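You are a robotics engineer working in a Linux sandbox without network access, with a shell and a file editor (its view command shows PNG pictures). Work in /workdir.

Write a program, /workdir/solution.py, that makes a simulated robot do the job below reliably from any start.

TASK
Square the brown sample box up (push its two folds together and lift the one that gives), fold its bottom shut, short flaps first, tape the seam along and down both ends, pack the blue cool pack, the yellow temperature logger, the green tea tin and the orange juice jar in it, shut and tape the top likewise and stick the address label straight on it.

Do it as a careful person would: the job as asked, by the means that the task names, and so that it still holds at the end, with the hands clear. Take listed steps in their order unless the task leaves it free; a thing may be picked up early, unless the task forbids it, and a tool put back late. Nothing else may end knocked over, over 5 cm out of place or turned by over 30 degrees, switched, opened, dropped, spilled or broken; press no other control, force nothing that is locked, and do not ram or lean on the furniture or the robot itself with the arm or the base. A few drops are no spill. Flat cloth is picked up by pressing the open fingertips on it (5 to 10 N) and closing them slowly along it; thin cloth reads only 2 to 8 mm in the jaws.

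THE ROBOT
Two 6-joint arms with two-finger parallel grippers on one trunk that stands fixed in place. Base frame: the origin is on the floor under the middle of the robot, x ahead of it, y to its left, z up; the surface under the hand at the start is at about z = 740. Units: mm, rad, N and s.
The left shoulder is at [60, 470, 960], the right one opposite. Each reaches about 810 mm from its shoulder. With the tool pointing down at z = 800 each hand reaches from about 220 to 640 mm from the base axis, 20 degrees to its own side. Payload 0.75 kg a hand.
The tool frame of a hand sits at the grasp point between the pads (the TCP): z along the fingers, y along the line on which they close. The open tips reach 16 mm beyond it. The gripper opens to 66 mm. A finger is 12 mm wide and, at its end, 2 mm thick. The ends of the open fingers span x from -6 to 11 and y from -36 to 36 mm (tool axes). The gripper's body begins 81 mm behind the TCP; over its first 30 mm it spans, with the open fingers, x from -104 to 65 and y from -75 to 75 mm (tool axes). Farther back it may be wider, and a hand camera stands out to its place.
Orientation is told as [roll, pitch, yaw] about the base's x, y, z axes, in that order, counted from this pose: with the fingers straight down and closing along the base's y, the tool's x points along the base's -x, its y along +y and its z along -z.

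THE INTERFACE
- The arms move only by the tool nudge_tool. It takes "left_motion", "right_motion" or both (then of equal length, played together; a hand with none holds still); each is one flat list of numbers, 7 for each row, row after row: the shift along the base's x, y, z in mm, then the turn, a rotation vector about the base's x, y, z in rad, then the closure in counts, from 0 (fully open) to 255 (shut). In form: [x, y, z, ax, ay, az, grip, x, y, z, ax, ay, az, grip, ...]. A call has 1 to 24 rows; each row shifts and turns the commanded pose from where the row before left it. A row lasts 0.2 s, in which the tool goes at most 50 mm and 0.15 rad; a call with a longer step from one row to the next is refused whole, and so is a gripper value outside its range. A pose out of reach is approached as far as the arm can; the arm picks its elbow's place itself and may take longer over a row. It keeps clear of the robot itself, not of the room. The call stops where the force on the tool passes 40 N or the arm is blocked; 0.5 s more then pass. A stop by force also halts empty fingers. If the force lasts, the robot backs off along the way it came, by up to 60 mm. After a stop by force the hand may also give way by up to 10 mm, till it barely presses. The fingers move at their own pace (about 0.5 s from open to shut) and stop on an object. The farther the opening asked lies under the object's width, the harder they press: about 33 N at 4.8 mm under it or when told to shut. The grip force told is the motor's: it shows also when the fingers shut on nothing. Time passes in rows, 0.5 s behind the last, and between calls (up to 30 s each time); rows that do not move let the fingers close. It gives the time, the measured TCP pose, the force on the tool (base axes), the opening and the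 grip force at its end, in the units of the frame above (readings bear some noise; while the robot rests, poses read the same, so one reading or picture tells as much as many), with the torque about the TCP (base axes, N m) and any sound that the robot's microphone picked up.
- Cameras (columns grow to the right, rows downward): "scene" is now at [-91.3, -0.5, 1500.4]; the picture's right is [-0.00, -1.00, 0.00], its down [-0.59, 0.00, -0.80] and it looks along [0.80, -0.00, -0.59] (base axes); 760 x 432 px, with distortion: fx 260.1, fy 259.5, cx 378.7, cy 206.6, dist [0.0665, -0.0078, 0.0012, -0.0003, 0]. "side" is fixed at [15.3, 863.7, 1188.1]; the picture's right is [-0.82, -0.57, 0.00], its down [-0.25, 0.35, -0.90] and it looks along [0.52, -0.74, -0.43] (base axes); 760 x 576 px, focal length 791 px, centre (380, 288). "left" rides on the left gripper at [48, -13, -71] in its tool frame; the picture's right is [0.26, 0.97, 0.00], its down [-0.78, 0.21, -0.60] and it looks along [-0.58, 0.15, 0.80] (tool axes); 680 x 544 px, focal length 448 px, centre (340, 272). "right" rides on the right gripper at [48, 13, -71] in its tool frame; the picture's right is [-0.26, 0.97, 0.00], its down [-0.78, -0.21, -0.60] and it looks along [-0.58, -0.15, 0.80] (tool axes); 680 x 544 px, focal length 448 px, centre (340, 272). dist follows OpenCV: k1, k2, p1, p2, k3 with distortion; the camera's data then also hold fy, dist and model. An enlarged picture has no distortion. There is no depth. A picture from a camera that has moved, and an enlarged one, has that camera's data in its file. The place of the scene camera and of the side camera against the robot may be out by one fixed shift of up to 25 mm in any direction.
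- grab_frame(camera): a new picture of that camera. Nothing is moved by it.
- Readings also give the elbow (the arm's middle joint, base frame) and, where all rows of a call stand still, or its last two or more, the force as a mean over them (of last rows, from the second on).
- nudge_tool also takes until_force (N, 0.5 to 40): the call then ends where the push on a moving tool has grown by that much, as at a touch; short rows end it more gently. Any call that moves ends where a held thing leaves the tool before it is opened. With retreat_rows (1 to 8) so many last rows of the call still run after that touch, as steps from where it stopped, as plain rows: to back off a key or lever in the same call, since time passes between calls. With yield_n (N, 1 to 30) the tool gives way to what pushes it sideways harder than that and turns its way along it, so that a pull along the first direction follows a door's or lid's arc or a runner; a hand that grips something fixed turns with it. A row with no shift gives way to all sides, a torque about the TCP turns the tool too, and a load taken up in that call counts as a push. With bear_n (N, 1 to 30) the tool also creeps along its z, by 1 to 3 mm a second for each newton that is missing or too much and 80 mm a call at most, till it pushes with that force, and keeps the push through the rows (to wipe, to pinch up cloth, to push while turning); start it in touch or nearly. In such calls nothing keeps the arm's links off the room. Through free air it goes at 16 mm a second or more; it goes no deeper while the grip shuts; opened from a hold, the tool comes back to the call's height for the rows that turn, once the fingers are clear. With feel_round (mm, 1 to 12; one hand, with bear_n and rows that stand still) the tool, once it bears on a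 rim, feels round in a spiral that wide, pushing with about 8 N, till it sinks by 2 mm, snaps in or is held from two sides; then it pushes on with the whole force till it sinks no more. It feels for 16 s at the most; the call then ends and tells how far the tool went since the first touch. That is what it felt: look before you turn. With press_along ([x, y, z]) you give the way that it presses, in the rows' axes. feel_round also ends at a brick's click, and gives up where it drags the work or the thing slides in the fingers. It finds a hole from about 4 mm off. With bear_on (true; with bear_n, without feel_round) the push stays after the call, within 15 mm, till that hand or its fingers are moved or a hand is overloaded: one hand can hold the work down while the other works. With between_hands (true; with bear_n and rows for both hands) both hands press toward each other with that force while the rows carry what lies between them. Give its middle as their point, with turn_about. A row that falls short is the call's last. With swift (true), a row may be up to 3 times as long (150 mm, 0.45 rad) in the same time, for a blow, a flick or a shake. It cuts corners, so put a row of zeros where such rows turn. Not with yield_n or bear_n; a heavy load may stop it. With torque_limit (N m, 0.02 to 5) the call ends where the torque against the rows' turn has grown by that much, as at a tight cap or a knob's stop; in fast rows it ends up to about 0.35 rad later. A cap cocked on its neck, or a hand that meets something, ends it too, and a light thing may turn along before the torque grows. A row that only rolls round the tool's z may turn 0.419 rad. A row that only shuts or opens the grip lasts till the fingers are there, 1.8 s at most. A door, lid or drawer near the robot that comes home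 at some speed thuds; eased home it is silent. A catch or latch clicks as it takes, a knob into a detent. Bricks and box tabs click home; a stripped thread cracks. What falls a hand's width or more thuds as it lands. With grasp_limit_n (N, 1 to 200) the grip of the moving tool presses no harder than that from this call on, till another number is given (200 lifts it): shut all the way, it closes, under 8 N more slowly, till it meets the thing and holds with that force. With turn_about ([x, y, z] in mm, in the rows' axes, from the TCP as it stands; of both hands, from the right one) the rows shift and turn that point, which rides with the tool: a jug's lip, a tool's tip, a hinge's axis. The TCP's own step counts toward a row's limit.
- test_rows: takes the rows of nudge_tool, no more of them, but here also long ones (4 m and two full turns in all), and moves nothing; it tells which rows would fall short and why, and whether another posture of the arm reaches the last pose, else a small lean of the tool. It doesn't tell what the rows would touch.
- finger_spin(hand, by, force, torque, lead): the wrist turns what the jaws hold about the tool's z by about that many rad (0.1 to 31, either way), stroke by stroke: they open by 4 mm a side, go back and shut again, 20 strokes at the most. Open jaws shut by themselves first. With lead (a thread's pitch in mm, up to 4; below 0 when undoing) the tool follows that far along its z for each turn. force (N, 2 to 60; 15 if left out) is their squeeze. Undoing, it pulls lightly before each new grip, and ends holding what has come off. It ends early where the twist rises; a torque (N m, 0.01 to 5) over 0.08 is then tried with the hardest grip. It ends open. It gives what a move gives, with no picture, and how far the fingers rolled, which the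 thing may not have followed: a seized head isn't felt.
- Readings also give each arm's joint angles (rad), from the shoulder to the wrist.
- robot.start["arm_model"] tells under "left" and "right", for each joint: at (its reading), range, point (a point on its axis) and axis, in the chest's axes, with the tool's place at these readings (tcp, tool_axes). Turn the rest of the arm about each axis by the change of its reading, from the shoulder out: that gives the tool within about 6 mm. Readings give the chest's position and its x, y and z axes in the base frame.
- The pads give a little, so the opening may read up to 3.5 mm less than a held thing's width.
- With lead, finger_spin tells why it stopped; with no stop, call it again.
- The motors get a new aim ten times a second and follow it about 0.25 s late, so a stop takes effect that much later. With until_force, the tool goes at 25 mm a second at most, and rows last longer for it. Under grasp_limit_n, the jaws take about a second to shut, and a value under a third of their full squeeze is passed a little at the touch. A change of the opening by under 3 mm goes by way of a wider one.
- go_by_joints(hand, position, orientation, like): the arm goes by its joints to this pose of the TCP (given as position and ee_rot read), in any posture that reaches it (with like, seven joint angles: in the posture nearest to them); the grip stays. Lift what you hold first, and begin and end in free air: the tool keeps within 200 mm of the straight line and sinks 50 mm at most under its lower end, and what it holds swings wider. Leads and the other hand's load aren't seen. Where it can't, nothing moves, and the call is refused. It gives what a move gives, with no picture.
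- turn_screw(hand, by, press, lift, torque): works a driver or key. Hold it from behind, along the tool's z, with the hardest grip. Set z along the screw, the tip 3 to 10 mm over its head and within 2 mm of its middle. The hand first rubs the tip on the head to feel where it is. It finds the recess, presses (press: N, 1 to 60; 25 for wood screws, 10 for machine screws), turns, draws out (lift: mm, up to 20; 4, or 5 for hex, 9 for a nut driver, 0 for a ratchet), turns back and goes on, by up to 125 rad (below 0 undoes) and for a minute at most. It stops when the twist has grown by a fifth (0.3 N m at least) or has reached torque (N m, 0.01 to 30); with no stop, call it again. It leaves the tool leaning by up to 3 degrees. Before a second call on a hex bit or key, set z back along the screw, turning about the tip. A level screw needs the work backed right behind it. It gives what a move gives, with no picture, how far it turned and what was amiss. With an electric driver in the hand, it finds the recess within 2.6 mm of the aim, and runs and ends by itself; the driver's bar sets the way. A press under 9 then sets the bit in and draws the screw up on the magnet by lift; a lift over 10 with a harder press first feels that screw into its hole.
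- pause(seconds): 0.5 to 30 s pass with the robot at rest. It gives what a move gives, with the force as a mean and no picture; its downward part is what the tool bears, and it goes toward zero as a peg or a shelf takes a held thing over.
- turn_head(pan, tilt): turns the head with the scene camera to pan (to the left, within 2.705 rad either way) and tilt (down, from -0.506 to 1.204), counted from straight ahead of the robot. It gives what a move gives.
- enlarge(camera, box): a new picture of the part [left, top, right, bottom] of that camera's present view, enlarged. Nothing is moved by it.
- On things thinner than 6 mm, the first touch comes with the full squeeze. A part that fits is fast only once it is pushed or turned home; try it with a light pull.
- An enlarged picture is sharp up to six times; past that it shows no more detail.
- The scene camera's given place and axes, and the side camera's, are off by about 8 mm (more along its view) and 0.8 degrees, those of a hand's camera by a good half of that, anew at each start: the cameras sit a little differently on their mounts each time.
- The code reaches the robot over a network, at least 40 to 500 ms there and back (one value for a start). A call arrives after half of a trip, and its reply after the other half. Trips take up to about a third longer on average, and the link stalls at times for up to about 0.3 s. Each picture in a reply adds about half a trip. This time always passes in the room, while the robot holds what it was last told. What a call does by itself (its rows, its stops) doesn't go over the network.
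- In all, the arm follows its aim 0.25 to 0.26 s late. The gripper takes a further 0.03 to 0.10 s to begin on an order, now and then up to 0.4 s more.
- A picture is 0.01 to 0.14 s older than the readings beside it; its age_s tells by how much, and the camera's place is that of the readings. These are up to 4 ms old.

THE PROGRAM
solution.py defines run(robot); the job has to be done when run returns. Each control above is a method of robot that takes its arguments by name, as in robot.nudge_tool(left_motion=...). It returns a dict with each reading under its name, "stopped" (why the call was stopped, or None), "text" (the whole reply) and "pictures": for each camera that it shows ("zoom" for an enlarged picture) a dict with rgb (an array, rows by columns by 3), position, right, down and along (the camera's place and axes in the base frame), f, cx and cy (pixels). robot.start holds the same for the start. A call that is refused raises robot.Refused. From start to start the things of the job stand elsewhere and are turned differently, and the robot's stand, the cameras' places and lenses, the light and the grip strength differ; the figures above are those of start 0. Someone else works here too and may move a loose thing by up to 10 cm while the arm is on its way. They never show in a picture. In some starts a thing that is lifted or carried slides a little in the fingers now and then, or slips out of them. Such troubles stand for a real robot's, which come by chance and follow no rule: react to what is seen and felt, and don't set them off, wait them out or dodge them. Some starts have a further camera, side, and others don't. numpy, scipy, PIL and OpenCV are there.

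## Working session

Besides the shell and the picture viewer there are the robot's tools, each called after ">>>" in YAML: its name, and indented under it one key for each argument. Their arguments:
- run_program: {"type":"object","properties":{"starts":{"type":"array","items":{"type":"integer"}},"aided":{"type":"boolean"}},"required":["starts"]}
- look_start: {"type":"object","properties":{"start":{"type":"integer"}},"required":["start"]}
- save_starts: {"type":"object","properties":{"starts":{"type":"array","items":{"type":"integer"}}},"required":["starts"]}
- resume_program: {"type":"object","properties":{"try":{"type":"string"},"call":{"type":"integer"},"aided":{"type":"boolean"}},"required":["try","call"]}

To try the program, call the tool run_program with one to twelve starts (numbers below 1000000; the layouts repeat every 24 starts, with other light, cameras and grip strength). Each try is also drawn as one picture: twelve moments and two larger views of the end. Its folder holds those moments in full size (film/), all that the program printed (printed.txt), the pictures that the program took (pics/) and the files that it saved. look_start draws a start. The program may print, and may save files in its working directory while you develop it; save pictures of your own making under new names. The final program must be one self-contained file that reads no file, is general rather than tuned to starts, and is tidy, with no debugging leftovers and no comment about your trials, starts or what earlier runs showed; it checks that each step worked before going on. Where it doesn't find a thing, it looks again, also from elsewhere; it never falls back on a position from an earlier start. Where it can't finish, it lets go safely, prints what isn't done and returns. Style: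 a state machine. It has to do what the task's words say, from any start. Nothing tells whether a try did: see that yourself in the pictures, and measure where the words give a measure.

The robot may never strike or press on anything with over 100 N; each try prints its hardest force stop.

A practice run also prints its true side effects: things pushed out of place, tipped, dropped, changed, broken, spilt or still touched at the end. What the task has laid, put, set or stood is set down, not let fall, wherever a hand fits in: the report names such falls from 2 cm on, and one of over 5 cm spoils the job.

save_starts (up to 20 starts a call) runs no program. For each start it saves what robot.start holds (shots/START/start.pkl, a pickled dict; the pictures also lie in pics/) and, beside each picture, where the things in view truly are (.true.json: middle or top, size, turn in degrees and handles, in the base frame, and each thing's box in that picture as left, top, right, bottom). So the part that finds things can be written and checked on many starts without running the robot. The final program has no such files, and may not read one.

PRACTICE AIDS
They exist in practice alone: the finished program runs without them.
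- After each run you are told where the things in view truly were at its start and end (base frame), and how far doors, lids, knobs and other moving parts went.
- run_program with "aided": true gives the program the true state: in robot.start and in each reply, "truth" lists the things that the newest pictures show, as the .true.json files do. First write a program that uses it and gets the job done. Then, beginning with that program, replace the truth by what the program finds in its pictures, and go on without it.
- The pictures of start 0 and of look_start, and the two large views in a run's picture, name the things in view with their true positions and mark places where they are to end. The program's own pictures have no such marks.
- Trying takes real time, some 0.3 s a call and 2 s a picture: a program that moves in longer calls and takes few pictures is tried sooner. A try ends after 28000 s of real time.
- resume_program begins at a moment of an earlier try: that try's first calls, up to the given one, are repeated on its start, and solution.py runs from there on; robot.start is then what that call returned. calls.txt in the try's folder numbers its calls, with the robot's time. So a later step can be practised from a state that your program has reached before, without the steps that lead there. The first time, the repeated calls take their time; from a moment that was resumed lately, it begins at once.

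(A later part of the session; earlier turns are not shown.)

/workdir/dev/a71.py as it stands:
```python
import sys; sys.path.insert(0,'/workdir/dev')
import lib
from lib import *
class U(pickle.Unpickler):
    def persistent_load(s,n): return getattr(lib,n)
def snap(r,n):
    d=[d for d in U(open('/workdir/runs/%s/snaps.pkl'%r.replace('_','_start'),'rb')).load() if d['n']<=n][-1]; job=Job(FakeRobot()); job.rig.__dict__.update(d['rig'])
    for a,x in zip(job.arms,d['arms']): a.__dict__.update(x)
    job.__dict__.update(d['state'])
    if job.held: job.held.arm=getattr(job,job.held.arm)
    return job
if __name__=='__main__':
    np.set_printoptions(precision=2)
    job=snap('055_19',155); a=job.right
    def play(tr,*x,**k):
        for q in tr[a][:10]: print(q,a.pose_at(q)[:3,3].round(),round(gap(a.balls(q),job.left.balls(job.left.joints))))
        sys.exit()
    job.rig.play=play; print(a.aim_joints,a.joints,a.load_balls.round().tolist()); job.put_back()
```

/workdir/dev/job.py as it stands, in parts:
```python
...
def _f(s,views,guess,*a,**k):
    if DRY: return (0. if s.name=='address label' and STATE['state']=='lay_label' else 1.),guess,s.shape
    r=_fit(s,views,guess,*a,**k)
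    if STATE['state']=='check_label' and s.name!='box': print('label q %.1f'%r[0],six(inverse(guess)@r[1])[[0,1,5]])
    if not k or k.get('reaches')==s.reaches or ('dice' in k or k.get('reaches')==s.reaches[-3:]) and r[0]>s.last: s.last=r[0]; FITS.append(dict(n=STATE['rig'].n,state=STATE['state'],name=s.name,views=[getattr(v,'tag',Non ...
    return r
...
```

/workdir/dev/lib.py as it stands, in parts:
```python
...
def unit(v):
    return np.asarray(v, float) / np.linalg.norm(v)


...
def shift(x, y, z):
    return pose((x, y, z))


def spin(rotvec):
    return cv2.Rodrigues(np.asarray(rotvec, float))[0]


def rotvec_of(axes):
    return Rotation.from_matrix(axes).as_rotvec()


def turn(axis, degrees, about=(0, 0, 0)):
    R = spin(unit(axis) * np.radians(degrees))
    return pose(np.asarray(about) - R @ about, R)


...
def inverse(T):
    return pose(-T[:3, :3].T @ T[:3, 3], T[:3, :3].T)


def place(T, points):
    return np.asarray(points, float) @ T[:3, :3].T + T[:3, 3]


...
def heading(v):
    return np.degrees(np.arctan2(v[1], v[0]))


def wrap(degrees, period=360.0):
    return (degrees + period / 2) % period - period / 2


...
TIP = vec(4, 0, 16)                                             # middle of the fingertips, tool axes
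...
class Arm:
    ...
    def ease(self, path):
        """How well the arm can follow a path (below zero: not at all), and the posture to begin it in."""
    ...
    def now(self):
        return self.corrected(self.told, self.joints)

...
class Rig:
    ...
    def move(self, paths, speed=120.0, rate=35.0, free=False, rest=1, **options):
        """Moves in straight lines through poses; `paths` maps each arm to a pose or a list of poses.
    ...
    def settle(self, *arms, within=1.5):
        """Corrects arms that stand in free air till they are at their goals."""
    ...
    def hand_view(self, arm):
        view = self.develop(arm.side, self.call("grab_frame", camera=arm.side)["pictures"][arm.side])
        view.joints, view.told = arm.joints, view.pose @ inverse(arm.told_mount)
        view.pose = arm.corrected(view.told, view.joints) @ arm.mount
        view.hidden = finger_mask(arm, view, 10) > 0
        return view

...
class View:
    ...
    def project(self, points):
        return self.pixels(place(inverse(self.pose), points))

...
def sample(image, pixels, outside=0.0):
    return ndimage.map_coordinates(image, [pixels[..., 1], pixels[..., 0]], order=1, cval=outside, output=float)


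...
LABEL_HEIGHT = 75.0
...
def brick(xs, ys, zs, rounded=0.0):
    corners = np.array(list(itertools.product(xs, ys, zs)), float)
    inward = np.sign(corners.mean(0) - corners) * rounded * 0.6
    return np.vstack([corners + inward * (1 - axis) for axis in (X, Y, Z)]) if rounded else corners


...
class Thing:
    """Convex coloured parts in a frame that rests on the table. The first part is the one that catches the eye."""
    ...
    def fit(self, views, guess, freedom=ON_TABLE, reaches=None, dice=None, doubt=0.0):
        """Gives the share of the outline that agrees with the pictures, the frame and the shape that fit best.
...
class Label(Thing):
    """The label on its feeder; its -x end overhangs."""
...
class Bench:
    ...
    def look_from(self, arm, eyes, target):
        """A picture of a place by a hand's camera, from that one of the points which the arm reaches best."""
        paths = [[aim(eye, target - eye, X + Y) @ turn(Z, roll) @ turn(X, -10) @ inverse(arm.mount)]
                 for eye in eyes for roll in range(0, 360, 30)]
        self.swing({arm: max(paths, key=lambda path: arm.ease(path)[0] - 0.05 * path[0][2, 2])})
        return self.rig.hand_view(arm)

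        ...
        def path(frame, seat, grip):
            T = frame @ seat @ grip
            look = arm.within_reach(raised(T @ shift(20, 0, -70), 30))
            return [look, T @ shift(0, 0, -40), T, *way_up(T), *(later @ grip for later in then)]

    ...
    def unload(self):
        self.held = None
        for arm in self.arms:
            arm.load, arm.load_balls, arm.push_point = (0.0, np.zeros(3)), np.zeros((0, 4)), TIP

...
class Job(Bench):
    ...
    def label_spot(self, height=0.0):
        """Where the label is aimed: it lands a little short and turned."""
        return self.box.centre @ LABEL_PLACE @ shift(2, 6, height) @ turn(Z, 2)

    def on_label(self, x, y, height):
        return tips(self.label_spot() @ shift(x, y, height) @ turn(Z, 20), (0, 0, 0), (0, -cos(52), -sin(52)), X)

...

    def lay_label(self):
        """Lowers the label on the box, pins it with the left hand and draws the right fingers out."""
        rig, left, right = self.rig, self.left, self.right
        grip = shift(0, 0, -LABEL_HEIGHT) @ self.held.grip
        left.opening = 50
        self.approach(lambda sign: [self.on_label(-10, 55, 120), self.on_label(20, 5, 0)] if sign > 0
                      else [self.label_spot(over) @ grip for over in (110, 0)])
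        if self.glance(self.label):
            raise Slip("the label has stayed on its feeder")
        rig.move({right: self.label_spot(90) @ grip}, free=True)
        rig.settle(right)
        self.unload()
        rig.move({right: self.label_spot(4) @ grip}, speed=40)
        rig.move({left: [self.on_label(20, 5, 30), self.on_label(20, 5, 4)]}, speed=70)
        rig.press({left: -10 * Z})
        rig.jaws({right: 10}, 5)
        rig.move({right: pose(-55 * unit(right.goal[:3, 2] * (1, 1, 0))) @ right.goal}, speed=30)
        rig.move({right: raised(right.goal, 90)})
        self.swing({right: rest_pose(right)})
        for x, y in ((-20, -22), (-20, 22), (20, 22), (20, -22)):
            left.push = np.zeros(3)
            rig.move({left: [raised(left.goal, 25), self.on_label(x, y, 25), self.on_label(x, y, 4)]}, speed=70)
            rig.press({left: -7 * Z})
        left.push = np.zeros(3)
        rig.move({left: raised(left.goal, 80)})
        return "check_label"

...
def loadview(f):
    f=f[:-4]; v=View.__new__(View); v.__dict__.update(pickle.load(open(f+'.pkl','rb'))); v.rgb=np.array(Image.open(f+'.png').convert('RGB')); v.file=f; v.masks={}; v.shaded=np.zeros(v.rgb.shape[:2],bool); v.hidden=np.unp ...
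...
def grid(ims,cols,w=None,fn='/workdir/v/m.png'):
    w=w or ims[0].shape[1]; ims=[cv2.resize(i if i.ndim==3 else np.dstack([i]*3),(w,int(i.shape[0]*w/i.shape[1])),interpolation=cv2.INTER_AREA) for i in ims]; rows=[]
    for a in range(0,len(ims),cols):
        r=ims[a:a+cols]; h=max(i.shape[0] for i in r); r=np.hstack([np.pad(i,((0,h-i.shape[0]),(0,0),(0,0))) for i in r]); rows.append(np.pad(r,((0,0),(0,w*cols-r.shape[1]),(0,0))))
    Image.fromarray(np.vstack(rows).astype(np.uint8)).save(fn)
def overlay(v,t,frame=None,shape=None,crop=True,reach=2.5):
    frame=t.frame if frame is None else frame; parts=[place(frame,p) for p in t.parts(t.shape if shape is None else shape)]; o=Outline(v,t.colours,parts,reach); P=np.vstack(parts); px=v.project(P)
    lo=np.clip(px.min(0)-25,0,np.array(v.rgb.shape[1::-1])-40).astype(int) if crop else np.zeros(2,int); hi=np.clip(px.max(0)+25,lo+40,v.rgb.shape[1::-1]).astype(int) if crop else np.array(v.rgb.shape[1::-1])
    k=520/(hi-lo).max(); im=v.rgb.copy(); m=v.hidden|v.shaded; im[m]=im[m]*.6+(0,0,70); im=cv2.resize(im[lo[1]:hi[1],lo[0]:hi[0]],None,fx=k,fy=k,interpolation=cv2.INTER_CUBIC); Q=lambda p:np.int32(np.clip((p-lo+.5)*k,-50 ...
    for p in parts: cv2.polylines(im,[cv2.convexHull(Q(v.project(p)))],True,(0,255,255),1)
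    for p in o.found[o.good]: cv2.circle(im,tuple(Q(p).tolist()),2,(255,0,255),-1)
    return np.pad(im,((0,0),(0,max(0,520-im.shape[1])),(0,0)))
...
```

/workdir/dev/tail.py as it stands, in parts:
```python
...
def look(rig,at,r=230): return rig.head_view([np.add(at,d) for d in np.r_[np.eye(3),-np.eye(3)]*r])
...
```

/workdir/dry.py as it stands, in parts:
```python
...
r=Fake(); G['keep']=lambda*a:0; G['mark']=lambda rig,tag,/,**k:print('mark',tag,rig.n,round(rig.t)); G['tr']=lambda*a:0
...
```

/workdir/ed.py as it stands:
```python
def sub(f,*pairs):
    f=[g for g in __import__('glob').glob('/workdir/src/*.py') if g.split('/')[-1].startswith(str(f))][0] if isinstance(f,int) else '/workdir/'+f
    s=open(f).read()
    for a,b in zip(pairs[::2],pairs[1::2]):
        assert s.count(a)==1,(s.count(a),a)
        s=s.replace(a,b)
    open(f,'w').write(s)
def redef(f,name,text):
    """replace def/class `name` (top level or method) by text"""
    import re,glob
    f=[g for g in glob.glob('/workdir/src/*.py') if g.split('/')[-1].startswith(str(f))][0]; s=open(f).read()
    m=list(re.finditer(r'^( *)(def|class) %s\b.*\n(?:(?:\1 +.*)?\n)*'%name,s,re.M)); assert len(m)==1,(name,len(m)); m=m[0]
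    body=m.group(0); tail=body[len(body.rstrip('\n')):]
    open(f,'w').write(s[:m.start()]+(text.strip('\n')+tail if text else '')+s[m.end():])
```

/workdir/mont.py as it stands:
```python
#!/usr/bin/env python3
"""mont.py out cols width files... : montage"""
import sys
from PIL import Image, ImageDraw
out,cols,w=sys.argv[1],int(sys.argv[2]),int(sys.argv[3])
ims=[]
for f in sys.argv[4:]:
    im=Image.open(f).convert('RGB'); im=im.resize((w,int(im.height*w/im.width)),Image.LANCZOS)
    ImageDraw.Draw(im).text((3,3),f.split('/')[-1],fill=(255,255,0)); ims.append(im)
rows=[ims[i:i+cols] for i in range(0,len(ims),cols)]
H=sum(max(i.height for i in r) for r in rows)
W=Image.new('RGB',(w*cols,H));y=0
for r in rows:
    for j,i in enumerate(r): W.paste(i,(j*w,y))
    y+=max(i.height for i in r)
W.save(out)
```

```bash
cd /workdir && cut -c1-130 runs/068_start117/notes.txt | head -50; ./lg 068_117 366 400 | cut -c1-100
```

```text
== set_upright top call 362 t 638 cpu 1
  363 see juice jar q 0.75  [396.6 248.4] -21.4 [0.] true off [-0.5  6.9 22. ] yaw -0.2 tilt 90
  368 see juice jar q 0.99  [399.3 255.8] 67.9 [90.] true off [-1.   0.3 22. ] yaw 0.5 tilt 90
  M 368 room juice jar box -19 others 267 ease 0.24
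  370 see juice jar q 0.97  [400. 258.] 68.8 [90.] true off [-3.4  0.2 22. ] yaw -0.3 tilt 90
  M 372 shows juice jar 0.87 true off [-3.4  0.2 22. ] yaw -0.3 tilt 90
== set_upright top call 383 t 671 cpu 3
  384 see juice jar q 0.62  [304.2 378.6] -178.8 [90.] true off [-8.5 -7.6 22. ] yaw -1.8 tilt 90
  389 see juice jar q 0.98  [313.9 386.9] 88.8 [90.] true off [-0.6  1.2 22. ] yaw 0.7 tilt 90
  M 389 room juice jar box 238 others 411 ease 0.21
  393 see juice jar q 0.63  [315.7 385.9] 89.7 [90.] true off [ 0.4  3.1 22. ] yaw -0.2 tilt 90
  M 395 shows juice jar 0.53 true off [ 0.4  3.1 22. ] yaw -0.2 tilt 90
== set_upright top call 409 t 717 cpu 5
  410 see juice jar q 0.92  [310.9 389.9] 0.9 [0.] true off [-1.3 -0.6 30. ] yaw -1.5 tilt 0
== pack top call 415 t 723 cpu 6
  416 see juice jar q 0.92  [310.9 389.9] 0.6 [0.] true off [-1.3 -0.5 30. ] yaw -1.1 tilt 0
  M 416 room juice jar box 194 others 416 ease 0.25
  418 see juice jar q 0.90  [312.1 389.8] -0.2 [0.] true off [-2.5 -0.5 30. ] yaw -0.4 tilt 0
  M 420 shows juice jar 0.84 true off [-2.5 -0.5 30. ] yaw -0.4 tilt 0
  425 see box q 0.92  [377.8 -10.6] 0.1 [ 90.1 -32.5 -30.1   1.1   0.9] br[87.8  1.  -0.5] ba[-85.2  -1.1  -0.5] le[  1.  121.4  -
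  427 see box q 0.91  [378.  -10.6] 0.1 [ 90.1 -31.9 -30.3   1.3   0.9] br[87.6  1.  -0.5] ba[-85.4  -1.1  -0.5] le[  0.9 121.4  -
367 644 l tip [ 297.3  489.3 1057.5] off [ 1.3 -0.7  3.5] r[ 0.2 -0.1 -0.1] F[4.6 0.1 1.9] w66 q4 1.
369 647 l tip [378.5 210.6 826.8] off [-1.9  1.4 -3.9] r[-0.2 -0.1  0.1] F[-4.1  5.5  3.1] w66 q4 1.
371 649 l tip [392.8 241.2 783.2] off [-0.7 -0.  -1.6] r[-0.1 -0.3  0.1] F[ 1.5 -1.5  2.2] w66 q4 1.
373 650 l tip [402.5 261.3 750.6] off [1.7 1.3 0.4] r[0.  0.1 0. ] F[ 0.7 -1.7  2.3] w66 q4 1.04 | r
374 652 l tip [403.  261.8 750.5] off [2.2 1.9 0.3] r[ 0.2 -0.   0. ] F[-1.6  1.3  6.2] w43 q4 1.04 
375 654 l tip [404.5 259.4 861.6] off [ 3.7 -0.5  1.5] r[ 0.1 -0.  -0. ] F[ 0.9 -0.6 -6.1] w43 q4 1.
376 656 l tip [316.2 397.1 861.1] off [2.  0.9 0.7] r[-0.2 -0.   0.1] F[ 4.9 -2.8 -3. ] w43 q4 1.18 
377 658 l tip [315.7 395.3 861.2] off [ 1.5 -0.8  0.8] r[-0.2 -0.2 -0.1] F[ 3.1 -2.1 -3.7] w43 q4 1.
378 661 l tip [315.8 394.2 750.2] off [ 1.7 -1.9  1.2] r[ 0.2  0.  -0.3] F[-3.   1.1  5.1] w43 q4 0.
379 663 l tip [316.  393.8 748.8] off [ 1.9 -2.4 -0.2] r[ 0.1 -0.1 -0.3] F[-2.5  2.5  2.9] w57 q4 0.
380 664 l tip [316.1 376.3 780.9] off [ 2.  -2.2  0.2] r[ 0.1  0.1 -0.3] F[-0.5  1.1 -5. ] w57 q4 0.
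381 666 l tip [314.8 360.4 842.5] off [ 0.7 -0.6  1.6] r[ 0.1  0.1 -0.4] F[-0.2  1.2 -5.1] w57 q4 1.
382 670 l tip [ 296.1  489.3 1056.5] off [ 0.1 -0.7  2.5] r[-0.  -0.7 -0.4] F[ 1.1 -0.1 -3.2] w57 q4
383 671 l tip [ 296.2  489.3 1056.8] off [ 0.2 -0.7  2.8] r[-0.  -0.8 -0.4] F[ 1.6  0.9 -3.4] w57 q4
386 673 l tip [255.3 424.4 927.1] off [ 0.   0.1 -2.1] r[ 0.   0.3 -0.2] F[-0.5  0.7  2.8] w57 q4 1.
388 676 l tip [ 296.6  490.1 1055.7] off [0.6 0.1 1.7] r[ 0.3 -0.4  0.1] F[ 0.   0.  -3.4] w57 q4 1.
390 679 l tip [496.8 669.5 942.6] off [ 0.1  0.5 -3.1] r[-0.1 -0.1  0.5] F[ 0.5 -0.7  2. ] w66 q4 0.
392 683 l tip [316.2 442.6 808.8] off [ 1.1  0.9 -1.5] r[ 0. -0. -0.] F[ 1.  -0.8  2.4] w66 q4 -1.18
394 685 l tip [315.  405.1 777.3] off [-0.9  0.3 -0.4] r[-0.3 -0.1 -0. ] F[3.2 1.2 3.1] w66 q4 -1.06
396 686 l tip [314.6 372.  752.7] off [-1.  -1.2 -0.3] r[ 0.1  0.3 -0.1] F[2.1 0.3 2.5] w66 q4 -0.98
397 688 l tip [314.4 371.6 752.8] off [-1.2 -1.7 -0.2] r[-0.   0.3  0.3] F[3.7 1.7 4.3] w43 q4 -0.98
398 690 l tip [315.4 372.1 865.1] off [-0.2 -1.1  2.1] r[ 0.2 -0.4 -0.3] F[-0.1 -0.5 -4.8] w43 q4 -1
400 697 l tip [312.6 381.1 866.1] off [-1.4 -0.8 -0.1] r[ 0.4 -0.  -0.2] F[ 6.5  1.4 -3.2] w43 q4 -1
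```

>>> resume_program:
  try: "066_start117"
  call: 313
  aided: true

```text
start 117: the program ran to its end; ended at 619 s after 42 calls; force stops 0; side effects: parcel tea was dropped, not set down; green tea tin was let fall 6 cm into its place; picture: runs/069_start117/film.png
truly, at the start (base frame, mm): brown sample box middle [470.0, 47.0, 742.0], turned -114.0 degrees; blue cool pack middle [642.0, 286.0, 752.0], turned -85.0 degrees; brown sample box inside top [430.0, 65.0, 828.0], turned -114.0 degrees; yellow temperature logger middle [323.0, 392.0, 750.0], turned 102.0 degrees; green tea tin middle [502.0, 277.0, 760.0], turned -164.0 degrees; orange juice jar middle [401.0, 258.0, 770.0], turned -20.0 degrees; address label middle [519.0, -567.0, 815.0], turned -83.0 degrees; brown sample box back bottom flap middle [316.0, -71.0, 752.0], turned to 0.0 degrees (shut 90.0, open 0.0); brown sample box back wall middle [402.0, -109.0, 752.0], turned to 178.0 degrees (shut 90.0, open 0.0); brown sample box back top flap middle [488.0, -146.0, 752.0], turned to 0.0 degrees (shut 90.0, open 0.0); brown sample box front bottom flap middle [384.0, 85.0, 742.0], turned to 0.0 degrees (shut 90.0, open 0.0); brown sample box left bottom flap middle [402.0, 115.0, 749.0], turned to 0.0 degrees (shut 90.0, open 0.0); brown sample box left wall middle [485.0, 79.0, 749.0], turned to 2.0 degrees (shut 90.0, open 0.0); brown sample box front top flap middle [556.0, 9.0, 742.0], turned to 0.0 degrees (shut 90.0, open 0.0); brown sample box left top flap middle [567.0, 43.0, 749.0], turned to 0.0 degrees (shut 90.0, open 0.0); red tape gun middle [550.0, -379.0, 769.0], turned -10.0 degrees
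truly, at the end (base frame, mm): brown sample box middle [470.0, 8.0, 792.0], turned -92.0 degrees; blue cool pack middle [377.0, 10.0, 759.0], turned -92.0 degrees; brown sample box inside top [384.0, 11.0, 748.0], turned -92.0 degrees; yellow temperature logger middle [375.0, 11.0, 781.0], turned 88.0 degrees; green tea tin middle [394.0, 388.0, 760.0], turned -34.0 degrees; orange juice jar middle [401.0, 258.0, 770.0], turned -20.0 degrees; address label middle [519.0, -567.0, 815.0], turned -83.0 degrees; label feeder middle [545.0, -564.0, 777.0], turned -83.0 degrees; brown sample box left top flap middle [388.0, 133.0, 882.0], turned to 0.0 degrees (shut 90.0, open 0.0); red tape gun middle [555.0, -379.0, 769.0], turned -11.0 degrees; brown sample box right top flap middle [380.0, -111.0, 882.0], turned to -0.0 degrees (shut 90.0, open 0.0)
truly, parts that move: brown sample box back bottom flap turns from 90 (shut) to 0 (open) degrees: 0 at the start, 0 to 90.3 on the way, 90 at the end; brown sample box back wall turns from 90 (shut) to 0 (open) degrees: 178 at the start, 45 to 178 on the way, 90.3 at the end; brown sample box back top flap turns from 90 (shut) to 0 (open) degrees: 0 at the start, -70.8 to 3 on the way, -34.1 at the end; brown sample box front bottom flap turns from 90 (shut) to 0 (open) degrees: 0 at the start, 0 to 90.3 on the way, 90.1 at the end; brown sample box left bottom flap turns from 90 (shut) to 0 (open) degrees: 0 at the start, 0 to 159.1 on the way, 89.8 at the end; brown sample box left wall turns from 90 (shut) to 0 (open) degrees: 2 at the start, 2 to 135 on the way, 89.7 at the end; brown sample box front top flap turns from 90 (shut) to 0 (open) degrees: 0 at the start, -70.4 to 2.6 on the way, -33.9 at the end; brown sample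 box left top flap turns from 90 (shut) to 0 (open) degrees: 0 at the start, 0 to 0 on the way, 0 at the end
351 Trouble in set_upright: stopped in row 8 (left hand): the held thing left the tool
ended in check_packed top call 355
real 71 cpu 5
```

```bash
cd /workdir; grep -A22 "== take_label" runs/066_start100/notes.txt | cut -c1-150; cat lb; ./lb 066_100 | cut -c1-200; ./lb 066_101 | cut -c1-200; cat dev/a94.py
```

```text
== take_label top call 531 t 1037 cpu 37
  532 see address label q 0.99  [ 562.9 -475.3] -6.6  true off [ 3.3  0.5 75. ] yaw 0.2 tilt 0
  M 532 room address label box 308 others 142 ease 0.13
  534 see address label q 0.99  [ 563.2 -473.4] -6.2  true off [ 3.2 -1.4 75. ] yaw -0.1 tilt 0
  M 537 shows address label 0.98 true off [ 3.2 -1.4 75. ] yaw -0.1 tilt 0
== lay_label top call 541 t 1053 cpu 37
  546 see box q 0.97  [385.5 -33.9] 55.7 [90. 90. 90. 90. 90.] br[87.1 -1.1 -0.5] ba[-87.   -3.2  -0.5] le[ -0.6 119.3  -0.5] ri[   0.7 -123.7   -0.5]
  547 see address label q 0.00 LOST [ 563.2 -473.4] -6.2  true off [-255.   368.3  188. ] yaw -21.1 tilt 47
    552 press l 10N off [ 0.2 -3.1 -0.5] F [-8.1 12.  21.8]
    560 press l 7N off [ 2.  -1.9 -0.4] F [-1.6  4.3 18.1]
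    562 press l 7N off [ 1.7 -1.8 -1. ] F [-4.3  8.6 19.6]
    564 press l 7N off [ 1.4 -0.7 -1. ] F [-4.3  7.4 17.7]
    566 press l 7N off [ 0.4 -2.5 -0.6] F [-5.3 11.4 16.7]
== check_label top call 568 t 1107 cpu 38
  570 see box q 0.92  [384.9 -33.9] 56.4 [90. 90. 90. 90. 90.] br[86.3 -1.  -0.5] 
== finish top call 572 t 1114 cpu 38
#!/usr/bin/env python3
# lb run_start : label truth in the frame of its place while it is stuck on
import sys,pickle,glob
sys.path.insert(0,'/workdir/dev')
import lib
from lib import *
r=glob.glob('/workdir/runs/'+sys.argv[1].replace('_','_start'))[0]
class U(pickle.Unpickler):
    def persistent_load(s,n): return getattr(lib,n)
S={d['n']:d for d in U(open(r+'/snaps.pkl','rb')).load()}; last=''
for n,name,k,rep,pics in pickle.load(open(r+'/log.pkl','rb')):
    T={t['name']:t for t in rep.get('truth',[])}
    if n in S and S[n]['state']['state'] in ('take_label','lay_label') and 'address label' in T:
        d=S[n]['state']; t=T['address label']; a=Arm.__new__(Arm); a.__dict__.update(S[n]['arms'][1]); I=inverse(d['box'].centre@LABEL_PLACE); G=I@d['gauge']
        c=place(G,t['centre']); H=d['held'] and I@a.now@inverse(d['held'].grip)@shift(0,0,LABEL_HEIGHT)
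        o='%s yaw %.0f tilt %d'%(c.round().astype(int),wrap(t['yaw']+heading(G[:,0]),90),t['tilt'])
        if o!=last: print(n,o,'' if H is None else '| hand %s %.1f'%(H[:3,3].round().astype(int),wrap(heading(H[:,0]),90)))
        last=o
531 [ 396 -220  -30] yaw 28 tilt 0 
539 [ 400 -220  -20] yaw 23 tilt 0 
540 [ 372 -251   71] yaw 33 tilt 47 | hand [ 368 -233  101] 27.8
541 [ 373 -252   71] yaw 33 tilt 47 | hand [ 368 -233  101] 27.8
542 [ 373 -251   73] yaw 33 tilt 47 | hand [ 369 -233  103] 27.9
543 [130  25  80] yaw 29 tilt 48 | hand [132  44 110] 21.9
545 [ -4 -13  84] yaw 7 tilt 47 | hand [  3   6 113] 2.0
548 [ -5 -16  54] yaw 7 tilt 48 | hand [ 2  4 83] 2.1
549 [ -5 -13  60] yaw 7 tilt 47 | hand [ 1  6 89] 2.1
550 [ 4 -1 11] yaw -5 tilt 0 
552 [ 5 -2 11] yaw -5 tilt 0 
553 [ 3 -4  7] yaw -4 tilt 0 
554 [ 2 -4  1] yaw -4 tilt 0 
558 [ 3 -5  1] yaw -4 tilt 0 
559 [ 2 -3  1] yaw -4 tilt 0 
560 [ 2 -3  0] yaw -4 tilt 0 
566 [ 2 -4  0] yaw -4 tilt 0 
463 [ 375 -260  -30] yaw -36 tilt 0 
470 [ 375 -259  -22] yaw -36 tilt 0 
471 [ 360 -303   68] yaw -23 tilt 48 | hand [ 355 -285  101] -36.1
472 [ 361 -303   68] yaw -23 tilt 49 | hand [ 355 -285  102] -36.1
473 [ 362 -304   69] yaw -23 tilt 49 | hand [ 356 -286  103] -36.1
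474 [200  67  85] yaw -43 tilt 45 | hand [203  84 117] 34.9
476 [-7 -7 81] yaw 15 tilt 48 | hand [  3   7 112] 1.9
479 [ -7 -11  55] yaw 15 tilt 50 | hand [ 3  3 87] 1.9
480 [-9 -8 57] yaw 15 tilt 49 | hand [ 1  7 88] 2.2
481 [-9 -8 57] yaw 16 tilt 49 | hand [ 1  6 88] 2.2
482 [-9 -9 59] yaw 15 tilt 49 | hand [ 2  6 91] 1.7
483 [ 5  1 13] yaw -0 tilt 0 
486 [ 4  0 11] yaw 1 tilt 0 
487 [ 2 -2  1] yaw 1 tilt 0 
492 [ 0 -1  0] yaw 1 tilt 0 
496 [-1  0  0] yaw 1 tilt 0 
497 [0 0 0] yaw 1 tilt 0 
498 [-1  0  0] yaw 1 tilt 0 
import sys,glob; sys.path.insert(0,'/workdir/dev')
from a71 import *
R=[]
for d in sorted(sum([glob.glob('/workdir/runs/%s_start*'%a) for a in sys.argv[1:]],[])):
    r=d.split('/')[-1].replace('_start','_'); L=open(d+'/notes.txt').read().split('== lay_label')
    if len(L)<2: continue
    n=int([l for l in L[1].split('\n') if 'press l 10N' in l][0].split()[0])-3; j=snap(r,n); a=j.right
    if not j.held: continue
    T={m:{t['name']:t for t in rep.get('truth',[])} for m,name,k,rep,pics in pickle.load(open(d+'/log.pkl','rb'))}
    t=T[n]['address label']; H=a.now@inverse(j.held.grip)@shift(0,0,LABEL_HEIGHT); G=inverse(H)@j.gauge; e=[x for x in T.values() if 'address label' in x and 'brown sample box' in x][-1]
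    R.append((round(heading(j.held.grip[:,2])/15)*15,r,place(G,t['centre']).round(),'hang %.1f'%wrap(t['yaw']+heading(G[:,0]),90),t['tilt'],'hand %.1f'%wrap(heading((inverse(j.box.frame)@H)[:,0]),90),'land %.1f'%wrap(e['address label']['yaw']-e['brown sample box']['yaw'],90),'miss %.1f'%(heading(j.held.grip[:,2])-round(heading(j.held.grip[:,2])/15)*15)))
for x in sorted(R,key=lambda x:x[0]): print(*x)
```

```bash
cd /workdir && python3 dev/a94.py 065 066; cat > dev/x1.py <<'E'
def start_hook(job):
    rig=job.rig; H=job.right.now@inverse(job.held.grip)@shift(0,0,LABEL_HEIGHT); c=place(H,(-5,-15,-28))
    look(rig,c,90); rig.hand_view(job.left); rig.hand_view(job.right)
    print(H.round(2).tolist(),job.right.now.round(2).tolist(),job.left.now[:3,3])
    for e in ((60,-100,200),(130,30,170),(0,0,230)):
        try: job.look_from(job.left,place(H,[e]),c); print(rig.n,TRUTH['address label'])
        except Trouble as t: print(t)
    job.state='done'
E
./b dev/job.py dev/x1.py
```

```text
45 065_11 [-10. -10. -35.] hang 13.3 49 hand 2.2 land 0.0 miss -0.4
45 065_8 [-15. -13. -31.] hang 12.7 50 hand 2.0 land -1.0 miss -0.8
45 066_101 [-11. -14. -32.] hang 13.3 49 hand 1.7 land 0.0 miss -0.4
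45 066_105 [-16. -15. -31.] hang 12.7 49 hand 2.0 land 1.0 miss -0.8
45 066_109 [-13. -13. -33.] hang 12.2 49 hand 2.0 land 0.0 miss -0.5
60 065_12 [ -7. -12. -32.] hang 10.2 47 hand 1.9 land 0.0 miss 0.1
60 065_16 [ -9. -16. -31.] hang 11.8 48 hand 1.8 land 0.0 miss -0.2
60 065_17 [ -6. -12. -32.] hang 11.6 47 hand 2.1 land 0.0 miss 0.1
60 065_20 [ -9. -14. -31.] hang 10.3 48 hand 2.1 land -1.0 miss -0.2
60 065_22 [-10. -12. -32.] hang 11.7 48 hand 2.0 land 1.0 miss -0.3
60 065_23 [-11. -11. -33.] hang 12.0 48 hand 2.0 land 1.0 miss 0.4
60 066_100 [ -7. -18. -29.] hang 4.8 47 hand 2.1 land -5.0 miss 0.3
60 066_102 [ -8. -12. -32.] hang 12.4 48 hand 1.6 land 1.0 miss 0.5
60 066_103 [ -7. -10. -33.] hang 11.0 48 hand 2.1 land 0.0 miss 0.2
60 066_106 [ -9. -11. -33.] hang 11.3 48 hand 2.0 land 1.0 miss 0.2
60 066_98 [ -9. -11. -34.] hang 10.2 48 hand 2.0 land 0.0 miss 0.0
75 065_15 [ -2. -14. -26.] hang 6.2 45 hand 2.2 land 1.0 miss 0.3
75 065_18 [ -4. -14. -27.] hang 6.6 45 hand 2.0 land 1.0 miss -0.1
75 066_97 [ -6. -16. -26.] hang 6.3 46 hand 2.1 land 0.0 miss 0.3
75 066_99 [ -7. -16. -26.] hang 6.1 46 hand 1.9 land 1.0 miss -0.1
90 065_14 [ -1. -15. -19.] hang -1.3 44 hand 2.2 land 1.0 miss 0.2
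```

>>> resume_program:
  try: "066_start100"
  call: 549
  aided: true

```text
start 100: the program ran to its end; ended at 1077 s after 6 calls; force stops 0; side effects: parcel label is still touched; picture: runs/070_start100/film.png
truly, at the start (base frame, mm): brown sample box middle [485.0, 94.0, 742.0], turned -96.0 degrees; blue cool pack middle [628.0, 291.0, 752.0], turned 127.0 degrees; brown sample box inside top [441.0, 98.0, 828.0], turned -96.0 degrees; yellow temperature logger middle [437.0, 331.0, 750.0], turned -32.0 degrees; green tea tin middle [387.0, 452.0, 760.0], turned 54.0 degrees; orange juice jar middle [355.0, 304.0, 770.0], turned 97.0 degrees; address label middle [562.0, -473.0, 815.0], turned -97.0 degrees; brown sample box left bottom flap middle [399.0, 137.0, 749.0], turned to 0.0 degrees (shut 90.0, open 0.0); brown sample box left wall middle [489.0, 129.0, 749.0], turned to 2.0 degrees (shut 90.0, open 0.0); brown sample box front bottom flap middle [392.0, 103.0, 742.0], turned to 0.0 degrees (shut 90.0, open 0.0); brown sample box back bottom flap middle [376.0, -66.0, 752.0], turned to 0.0 degrees (shut 90.0, open 0.0); brown sample box right bottom flap middle [376.0, -102.0, 745.0], turned to -0.0 degrees (shut 90.0, open 0.0); brown sample box left top flap middle [578.0, 120.0, 749.0], turned to 0.0 degrees (shut 90.0, open 0.0); brown sample box back wall middle [469.0, -76.0, 752.0], turned to 178.0 degrees (shut 90.0, open 0.0); brown sample box front top flap middle [579.0, 84.0, 742.0], turned to 0.0 degrees (shut 90.0, open 0.0); brown sample box back top flap middle [562.0, -85.0, 752.0], turned to 0.0 degrees (shut 90.0, open 0.0)
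truly, at the end (base frame, mm): brown sample box middle [437.0, 41.0, 792.0], turned -35.0 degrees; blue cool pack middle [386.0, -35.0, 759.0], turned 146.0 degrees; brown sample box inside top [388.0, -31.0, 748.0], turned -35.0 degrees; yellow temperature logger middle [384.0, -38.0, 781.0], turned -36.0 degrees; orange juice jar middle [352.0, -83.0, 774.0], turned 55.0 degrees; address label middle [350.0, -73.0, 909.0], turned -118.0 degrees; brown sample box back top flap middle [364.0, -68.0, 843.0], turned to 90.1 degrees (shut 90.0, open 0.0); brown sample box left top flap middle [323.0, 14.0, 839.0], turned to 90.0 degrees (shut 90.0, open 0.0); brown sample box back wall middle [339.0, -103.0, 792.0], turned to 90.5 degrees (shut 90.0, open 0.0); brown sample box front top flap middle [412.0, 5.0, 843.0], turned to 90.3 degrees (shut 90.0, open 0.0); brown sample box right top flap middle [453.0, -76.0, 839.0], turned to 90.0 degrees (shut 90.0, open 0.0); brown sample box left wall middle [288.0, 38.0, 792.0], turned to 89.5 degrees (shut 90.0, open 0.0); brown sample box back bottom flap middle [364.0, -68.0, 742.0], turned to 90.0 degrees (shut 90.0, open 0.0); brown sample box left bottom flap middle [323.0, 14.0, 745.0], turned to 89.8 degrees (shut 90.0, open 0.0); brown sample box right wall middle [488.0, -100.0, 792.0], turned to 89.5 degrees (shut 90.0, open 0.0); brown sample box front bottom flap middle [412.0, 5.0, 742.0], turned to 90.0 degrees (shut 90.0, open 0.0)
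truly, parts that move: brown sample box left bottom flap turns from 90 (shut) to 0 (open) degrees: 0 at the start, 0 to 159.1 on the way, 89.8 at the end; brown sample box left wall turns from 90 (shut) to 0 (open) degrees: 2 at the start, 2 to 135 on the way, 89.5 at the end; brown sample box front bottom flap turns from 90 (shut) to 0 (open) degrees: 0 at the start, 0 to 90.3 on the way, 90 at the end; brown sample box back bottom flap turns from 90 (shut) to 0 (open) degrees: 0 at the start, 0 to 90.3 on the way, 90 at the end; brown sample box right bottom flap turns from 90 (shut) to 0 (open) degrees: -0 at the start, -0 to 158.7 on the way, 89.8 at the end; brown sample box left top flap turns from 90 (shut) to 0 (open) degrees: 0 at the start, 0 to 159.3 on the way, 90 at the end; brown sample box back wall turns from 90 (shut) to 0 (open) degrees: 178 at the start, 45 to 178 on the way, 90.5 at the end; brown sample box front top flap turns from 90 (shut) to 0 (open) degrees: 0 at the start, -70.6 to 90.3 on the way, 90.3 at the end
[[0.85, 0.53, 0.0, 364.58], [-0.53, 0.85, 0.01, -66.93], [0.0, -0.01, 1.0, 933.84], [0.0, 0.0, 0.0, 1.0]] [[-0.47, 0.51, 0.72, 304.52], [0.88, 0.27, 0.38, -69.92], [-0.0, 0.82, -0.58, 943.79], [0.0, 0.0, 0.0, 1.0]] [390.2  -9.1 978.7]
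  q2=0.20 at 0/1 main/start_hook/look_from/swing/swing [385. -34.  56.]
the left arm does not reach
  q2=0.20 at 0/1 main/start_hook/look_from/swing/swing [385. -34.  56.]
the left arm does not reach
555 {'name': 'address label', 'centre': [350.0, -73.0, 909.0], 'size': [76.0, 114.0, 0.0], 'yaw': -118.0, 'tilt': 47, 'foot_top_z': [866.0, 953.0]}
ended in done top call 555
real 12 cpu 3
```

```bash
cd /workdir && python3 mont.py v/m.png 2 640 runs/070_start100/views/*.png
```

```text
(no output)
```

View /workdir/v/m.png

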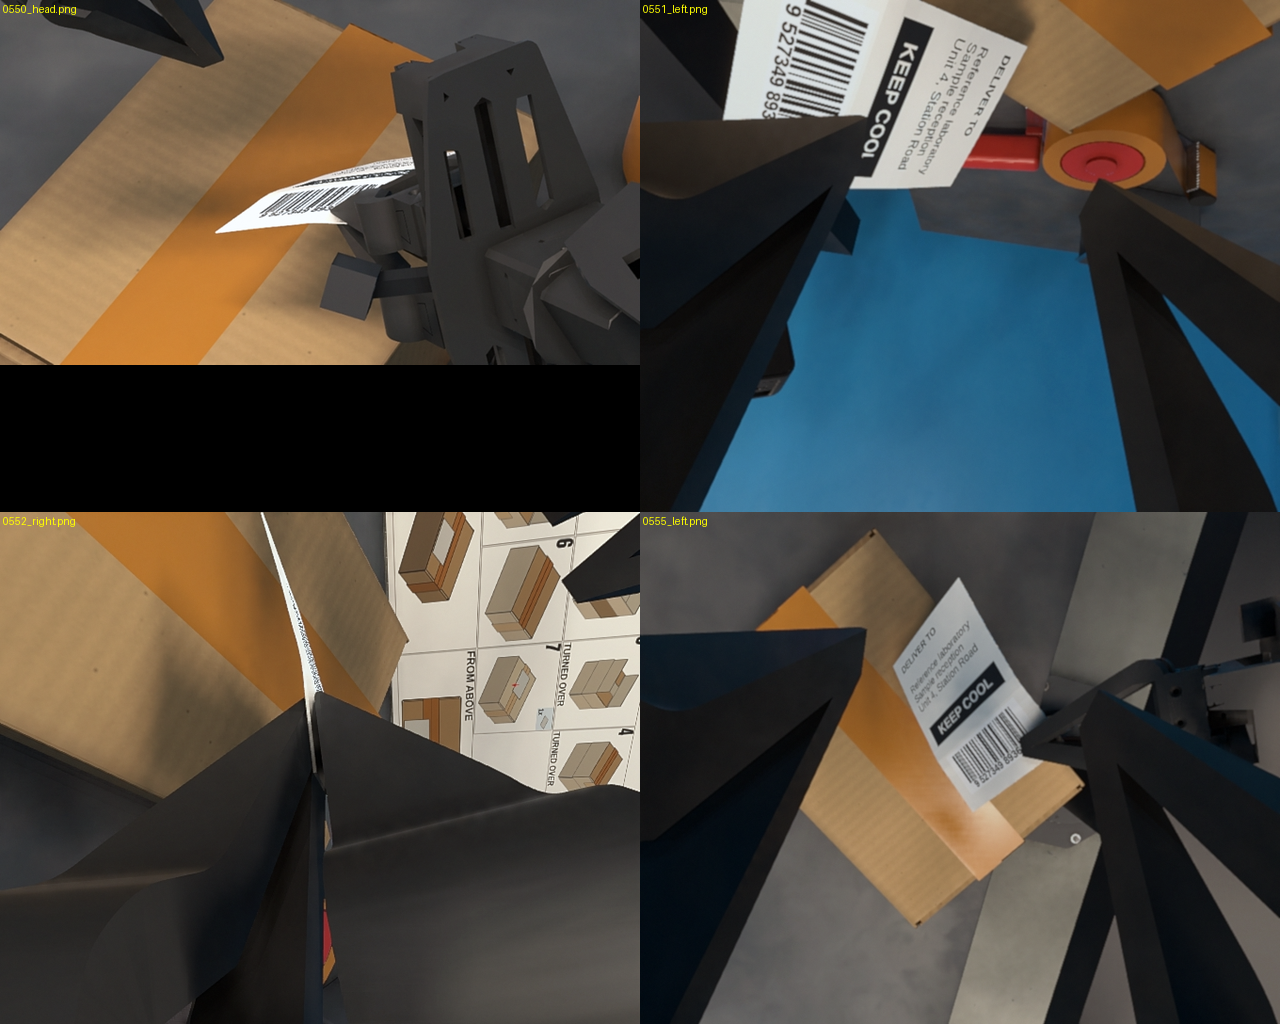

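```bash
cd /workdir && cat > dev/a101.py <<'E'
import sys,re; sys.path.insert(0,'/workdir/dev')
from a71 import *
job=snap('066_100',549); L=Label(); grip=job.held.grip; ims=[]
def hanging(T): return T@turn(X,35,TIP)@inverse(grip)@shift(0,0,LABEL_HEIGHT)
sheet=Thing('sheet',180,('white',brick((-57,57),(-38,38),(0,0))))
def flat(F):
    n=F[:3,2]; return heading(spin(unit(np.cross(n,Z))*np.arccos(n[2]))@F[:3,0])
H=job.right.now@inverse(grip)
G=hanging(job.right.now)@turn(Y,20,(-35,0,0)); print(place(inverse(H),G[:3,3])-(0,0,75),np.degrees(np.arccos(G[2,2])),flat(G)-heading(H[:,0]),heading(G[:,1])-90-heading(H[:,0]))
for f in ('0551_left','0555_left'):
    v=loadview('/workdir/runs/070_start100/views/%s.png'%f)
    for fr in ((6,6,4,6,10,15),(6,6,0,0,0,15),(3,3,2,3,3,15)):
        q,F,_=sheet.fit([v],G,fr,(20,12,8,4)); print(f,'%.2f'%q,place(inverse(H),F[:3,3])-(0,0,75),'tilt %.1f flat %.1f hang %.1f'%(np.degrees(np.arccos(F[2,2])),flat(F)-heading(H[:,0]),heading(F[:,1])-90-heading(H[:,0])),np.degrees(rotvec_of((inverse(G)@F)[:3,:3])))
        ims.append(overlay(v,sheet,F))
grid(ims,3,430)
v=loadview('/workdir/runs/070_start100/views/0551_left.png'); P=place(G,[(x,y,0) for x in np.linspace(-65,65,9) for y in (-46,0,46)])
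for x,y,h in itertools.product((-10,-40,-70),(55,90,120),(90,120,150)):
    T=job.on_label(x,y,h); v.pose=T@job.left.mount; px=v.project(P)
    print((x,y,h),int(sample(np.uint8(v.hidden),px[None],1).round().sum()),round(job.left.ease([T])[0],2),end=' | ')
E
python3 dev/a101.py
```

```text
[ -9.4 -12.5 -32.8] 47.90848224839702 -5.752739264075792 5.208974480926685
0551_left 0.95 [ -8.8 -16.6 -23.9] tilt 45.6 flat -5.4 hang 4.6 [-4.9 -9.2 -4. ]
0551_left 0.34 [ -2.8 -22.4 -32.1] tilt 47.9 flat -11.6 hang -0.3 [ 0.  -0.  -5.9]
0551_left 0.34 [ -7.3 -14.3 -30.4] tilt 45.6 flat -16.8 hang -7.3 [ -1.2  -5.2 -13.2]
0555_left 0.86 [ -9.7 -14.7 -26.6] tilt 43.0 flat -5.9 hang 2.8 [ -2.4 -10.2  -4. ]
0555_left 0.66 [-13.1 -13.8 -28.7] tilt 47.9 flat -5.1 hang 5.8 [0.  0.  0.7]
0555_left 0.74 [-10.3 -14.6 -29.7] tilt 42.7 flat -6.9 hang 1.8 [-0.5 -8.2 -3.8]
(-10, 55, 90) 10 0.3 | (-10, 55, 120) 15 0.3 | (-10, 55, 150) 15 0.3 | (-10, 90, 90) 12 0.3 | (-10, 90, 120) 12 0.3 | (-10, 90, 150) 14 0.3 | (-10, 120, 90) 16 0.29 | (-10, 120, 120) 11 0.29 | (-10, 120, 150) 13 0.3 | (-40, 55, 90) 4 0.29 | (-40, 55, 120) 7 0.3 | (-40, 55, 150) 11 0.3 | (-40, 90, 90) 6 0.29 | (-40, 90, 120) 5 0.29 | (-40, 90, 150) 8 0.29 | (-40, 120, 90) 8 0.29 | (-40, 120, 120) 7 0.29 | (-40, 120, 150) 6 0.29 | (-70, 55, 90) 0 0.29 | (-70, 55, 120) 0 0.29 | (-70, 55, 150) 6 0.29 | (-70, 90, 90) 0 0.29 | (-70, 90, 120) 0 0.29 | (-70, 90, 150) 0 0.29 | (-70, 120, 90) 0 0.28 | (-70, 120, 120) 1 0.29 | (-70, 120, 150) 1 0.29 | 
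```

View /workdir/v/m.png

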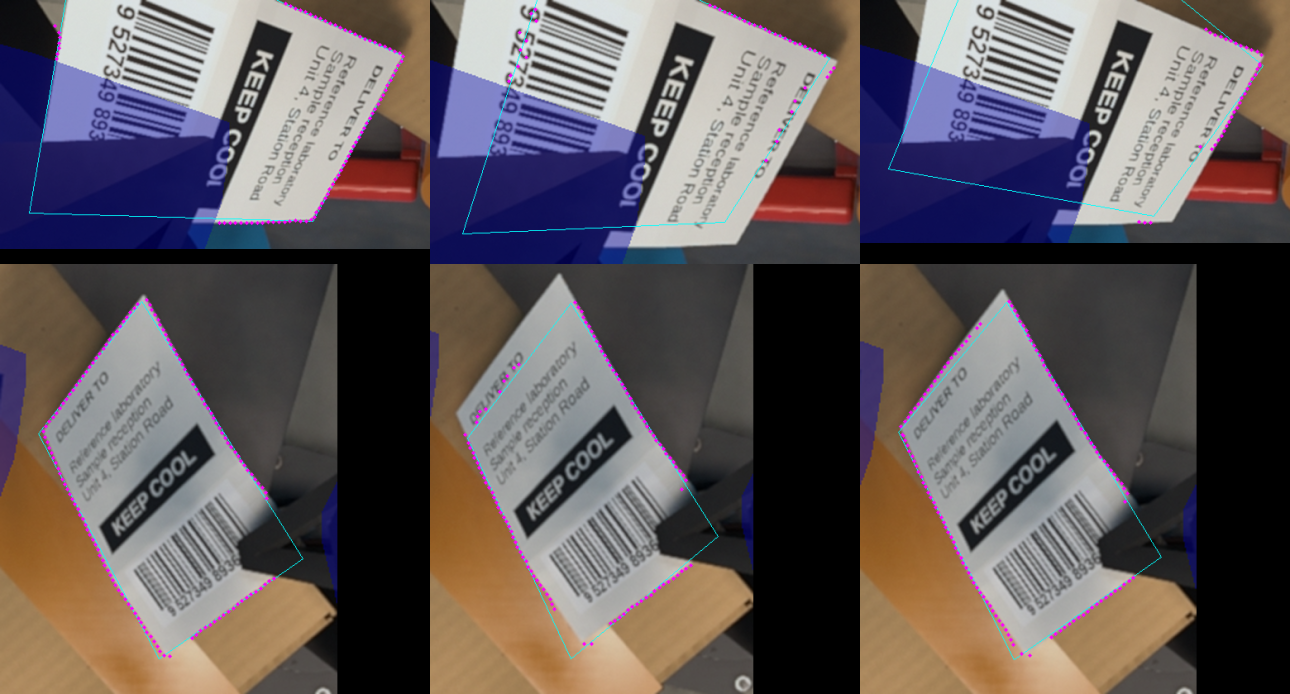

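```bash
cd /workdir && python3 - <<'E'
from ed import *
sub(60,'''    def lay_label(self):''','''    def label_askew(self):
        """How far the hanging label has turned in the fingers, as the left hand's camera sees it."""
        hand, grip = self.right.now, self.held.grip
        guess = hand @ turn(X, 35, TIP) @ inverse(grip) @ turn(Y, 12, grip[:3, 3])
        agreement, frame, _ = self.label.fit([self.rig.hand_view(self.left)], guess, (16, 12, 6, 6, 10, 15), (24, 16, 10, 6, 4))
        slant = np.interp(heading(grip[:, 2]), (45, 60, 90), (13, 11, 0))       # of its short sides, when it hangs from a corner
        askew = wrap(heading(frame[:, 1]) - heading((hand @ inverse(grip))[:, 1])) - slant
        return askew if agreement > 0.7 and 3 < abs(askew) < 25 else 0.0

    def lay_label(self):''',
'self.on_label(-10, 55, 120)','self.on_label(-70, 85, 115)',
'''        rig.settle(right)
        self.unload()
        rig.move({right: self.label_spot(4) @ grip}, speed=40)
''','''        grip = turn(Z, -0.75 * self.label_askew(), grip[:3, 3]) @ grip
        rig.move({right: self.label_spot(85) @ grip}, free=True)
        rig.settle(right)
        self.unload()
        rig.move({right: self.label_spot(4) @ grip}, speed=40)
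''','self.label_spot(90) @ grip}, free','self.label_spot(100) @ grip}, free','self.label_spot(85) @ grip}, free','self.label_spot(90) @ grip}, free')
sub('dev/job.py',"""    if not k or k.get(""","""    if STATE['state']=='lay_label' and len(a)==2: h=STATE['held']; b=heading(h.grip[:,2]); print('hang q %.2f b %.0f askew %.1f'%(r[0],b,wrap(heading(r[1][:,1])-heading((h.arm.now@inverse(h.grip))[:,1]))-np.interp(b,(45,60,90),(13,11,0))))
    if not k or k.get(""")
E
./b dev/job.py; ./dry.py 100 | tail -3
```

```text
The parcel is done.
ended in done top call 486
dry ok 486 calls 865 s
```

>>> resume_program:
  try: "066_start100"
  call: 541
  aided: true

```text
start 100: the program ran to its end; ended at 1121 s after 37 calls; force stops 0; side effects: none; picture: runs/071_start100/film.png
truly, at the start (base frame, mm): brown sample box middle [485.0, 94.0, 742.0], turned -96.0 degrees; blue cool pack middle [628.0, 291.0, 752.0], turned 127.0 degrees; brown sample box inside top [441.0, 98.0, 828.0], turned -96.0 degrees; yellow temperature logger middle [437.0, 331.0, 750.0], turned -32.0 degrees; green tea tin middle [387.0, 452.0, 760.0], turned 54.0 degrees; orange juice jar middle [355.0, 304.0, 770.0], turned 97.0 degrees; address label middle [562.0, -473.0, 815.0], turned -97.0 degrees; brown sample box left bottom flap middle [399.0, 137.0, 749.0], turned to 0.0 degrees (shut 90.0, open 0.0); brown sample box left wall middle [489.0, 129.0, 749.0], turned to 2.0 degrees (shut 90.0, open 0.0); brown sample box front bottom flap middle [392.0, 103.0, 742.0], turned to 0.0 degrees (shut 90.0, open 0.0); brown sample box back bottom flap middle [376.0, -66.0, 752.0], turned to 0.0 degrees (shut 90.0, open 0.0); brown sample box right bottom flap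 middle [376.0, -102.0, 745.0], turned to -0.0 degrees (shut 90.0, open 0.0); brown sample box left top flap middle [578.0, 120.0, 749.0], turned to 0.0 degrees (shut 90.0, open 0.0); brown sample box back wall middle [469.0, -76.0, 752.0], turned to 178.0 degrees (shut 90.0, open 0.0); brown sample box front top flap middle [579.0, 84.0, 742.0], turned to 0.0 degrees (shut 90.0, open 0.0); brown sample box back top flap middle [562.0, -85.0, 752.0], turned to 0.0 degrees (shut 90.0, open 0.0)
truly, at the end (base frame, mm): brown sample box middle [436.0, 40.0, 792.0], turned -34.0 degrees; blue cool pack middle [386.0, -37.0, 759.0], turned 146.0 degrees; brown sample box inside top [387.0, -32.0, 748.0], turned -34.0 degrees; yellow temperature logger middle [384.0, -40.0, 781.0], turned -35.0 degrees; orange juice jar middle [353.0, -85.0, 774.0], turned 56.0 degrees; address label middle [361.0, -68.0, 845.0], turned -124.0 degrees; red tape gun middle [455.0, -302.0, 769.0], turned 10.0 degrees; label feeder middle [588.0, -476.0, 777.0], turned -97.0 degrees
truly, parts that move: brown sample box left bottom flap turns from 90 (shut) to 0 (open) degrees: 0 at the start, 0 to 159.1 on the way, 89.7 at the end; brown sample box left wall turns from 90 (shut) to 0 (open) degrees: 2 at the start, 2 to 135 on the way, 89.5 at the end; brown sample box front bottom flap turns from 90 (shut) to 0 (open) degrees: 0 at the start, 0 to 90.3 on the way, 90 at the end; brown sample box back bottom flap turns from 90 (shut) to 0 (open) degrees: 0 at the start, 0 to 90.3 on the way, 90 at the end; brown sample box right bottom flap turns from 90 (shut) to 0 (open) degrees: -0 at the start, -0 to 158.7 on the way, 89.7 at the end; brown sample box left top flap turns from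 90 (shut) to 0 (open) degrees: 0 at the start, 0 to 159.3 on the way, 90 at the end; brown sample box back wall turns from 90 (shut) to 0 (open) degrees: 178 at the start, 45 to 178 on the way, 90.5 at the end; brown sample box front top flap turns from 90 (shut) to 0 (open) degrees: 0 at the start, -70.6 to 90.3 on the way, 90.2 at the end
hang q 0.88 b 60 askew -7.2
label q 1.0 [-3.4  0.  -0.1]
The parcel is done.
ended in done top call 578
real 119 cpu 4
```

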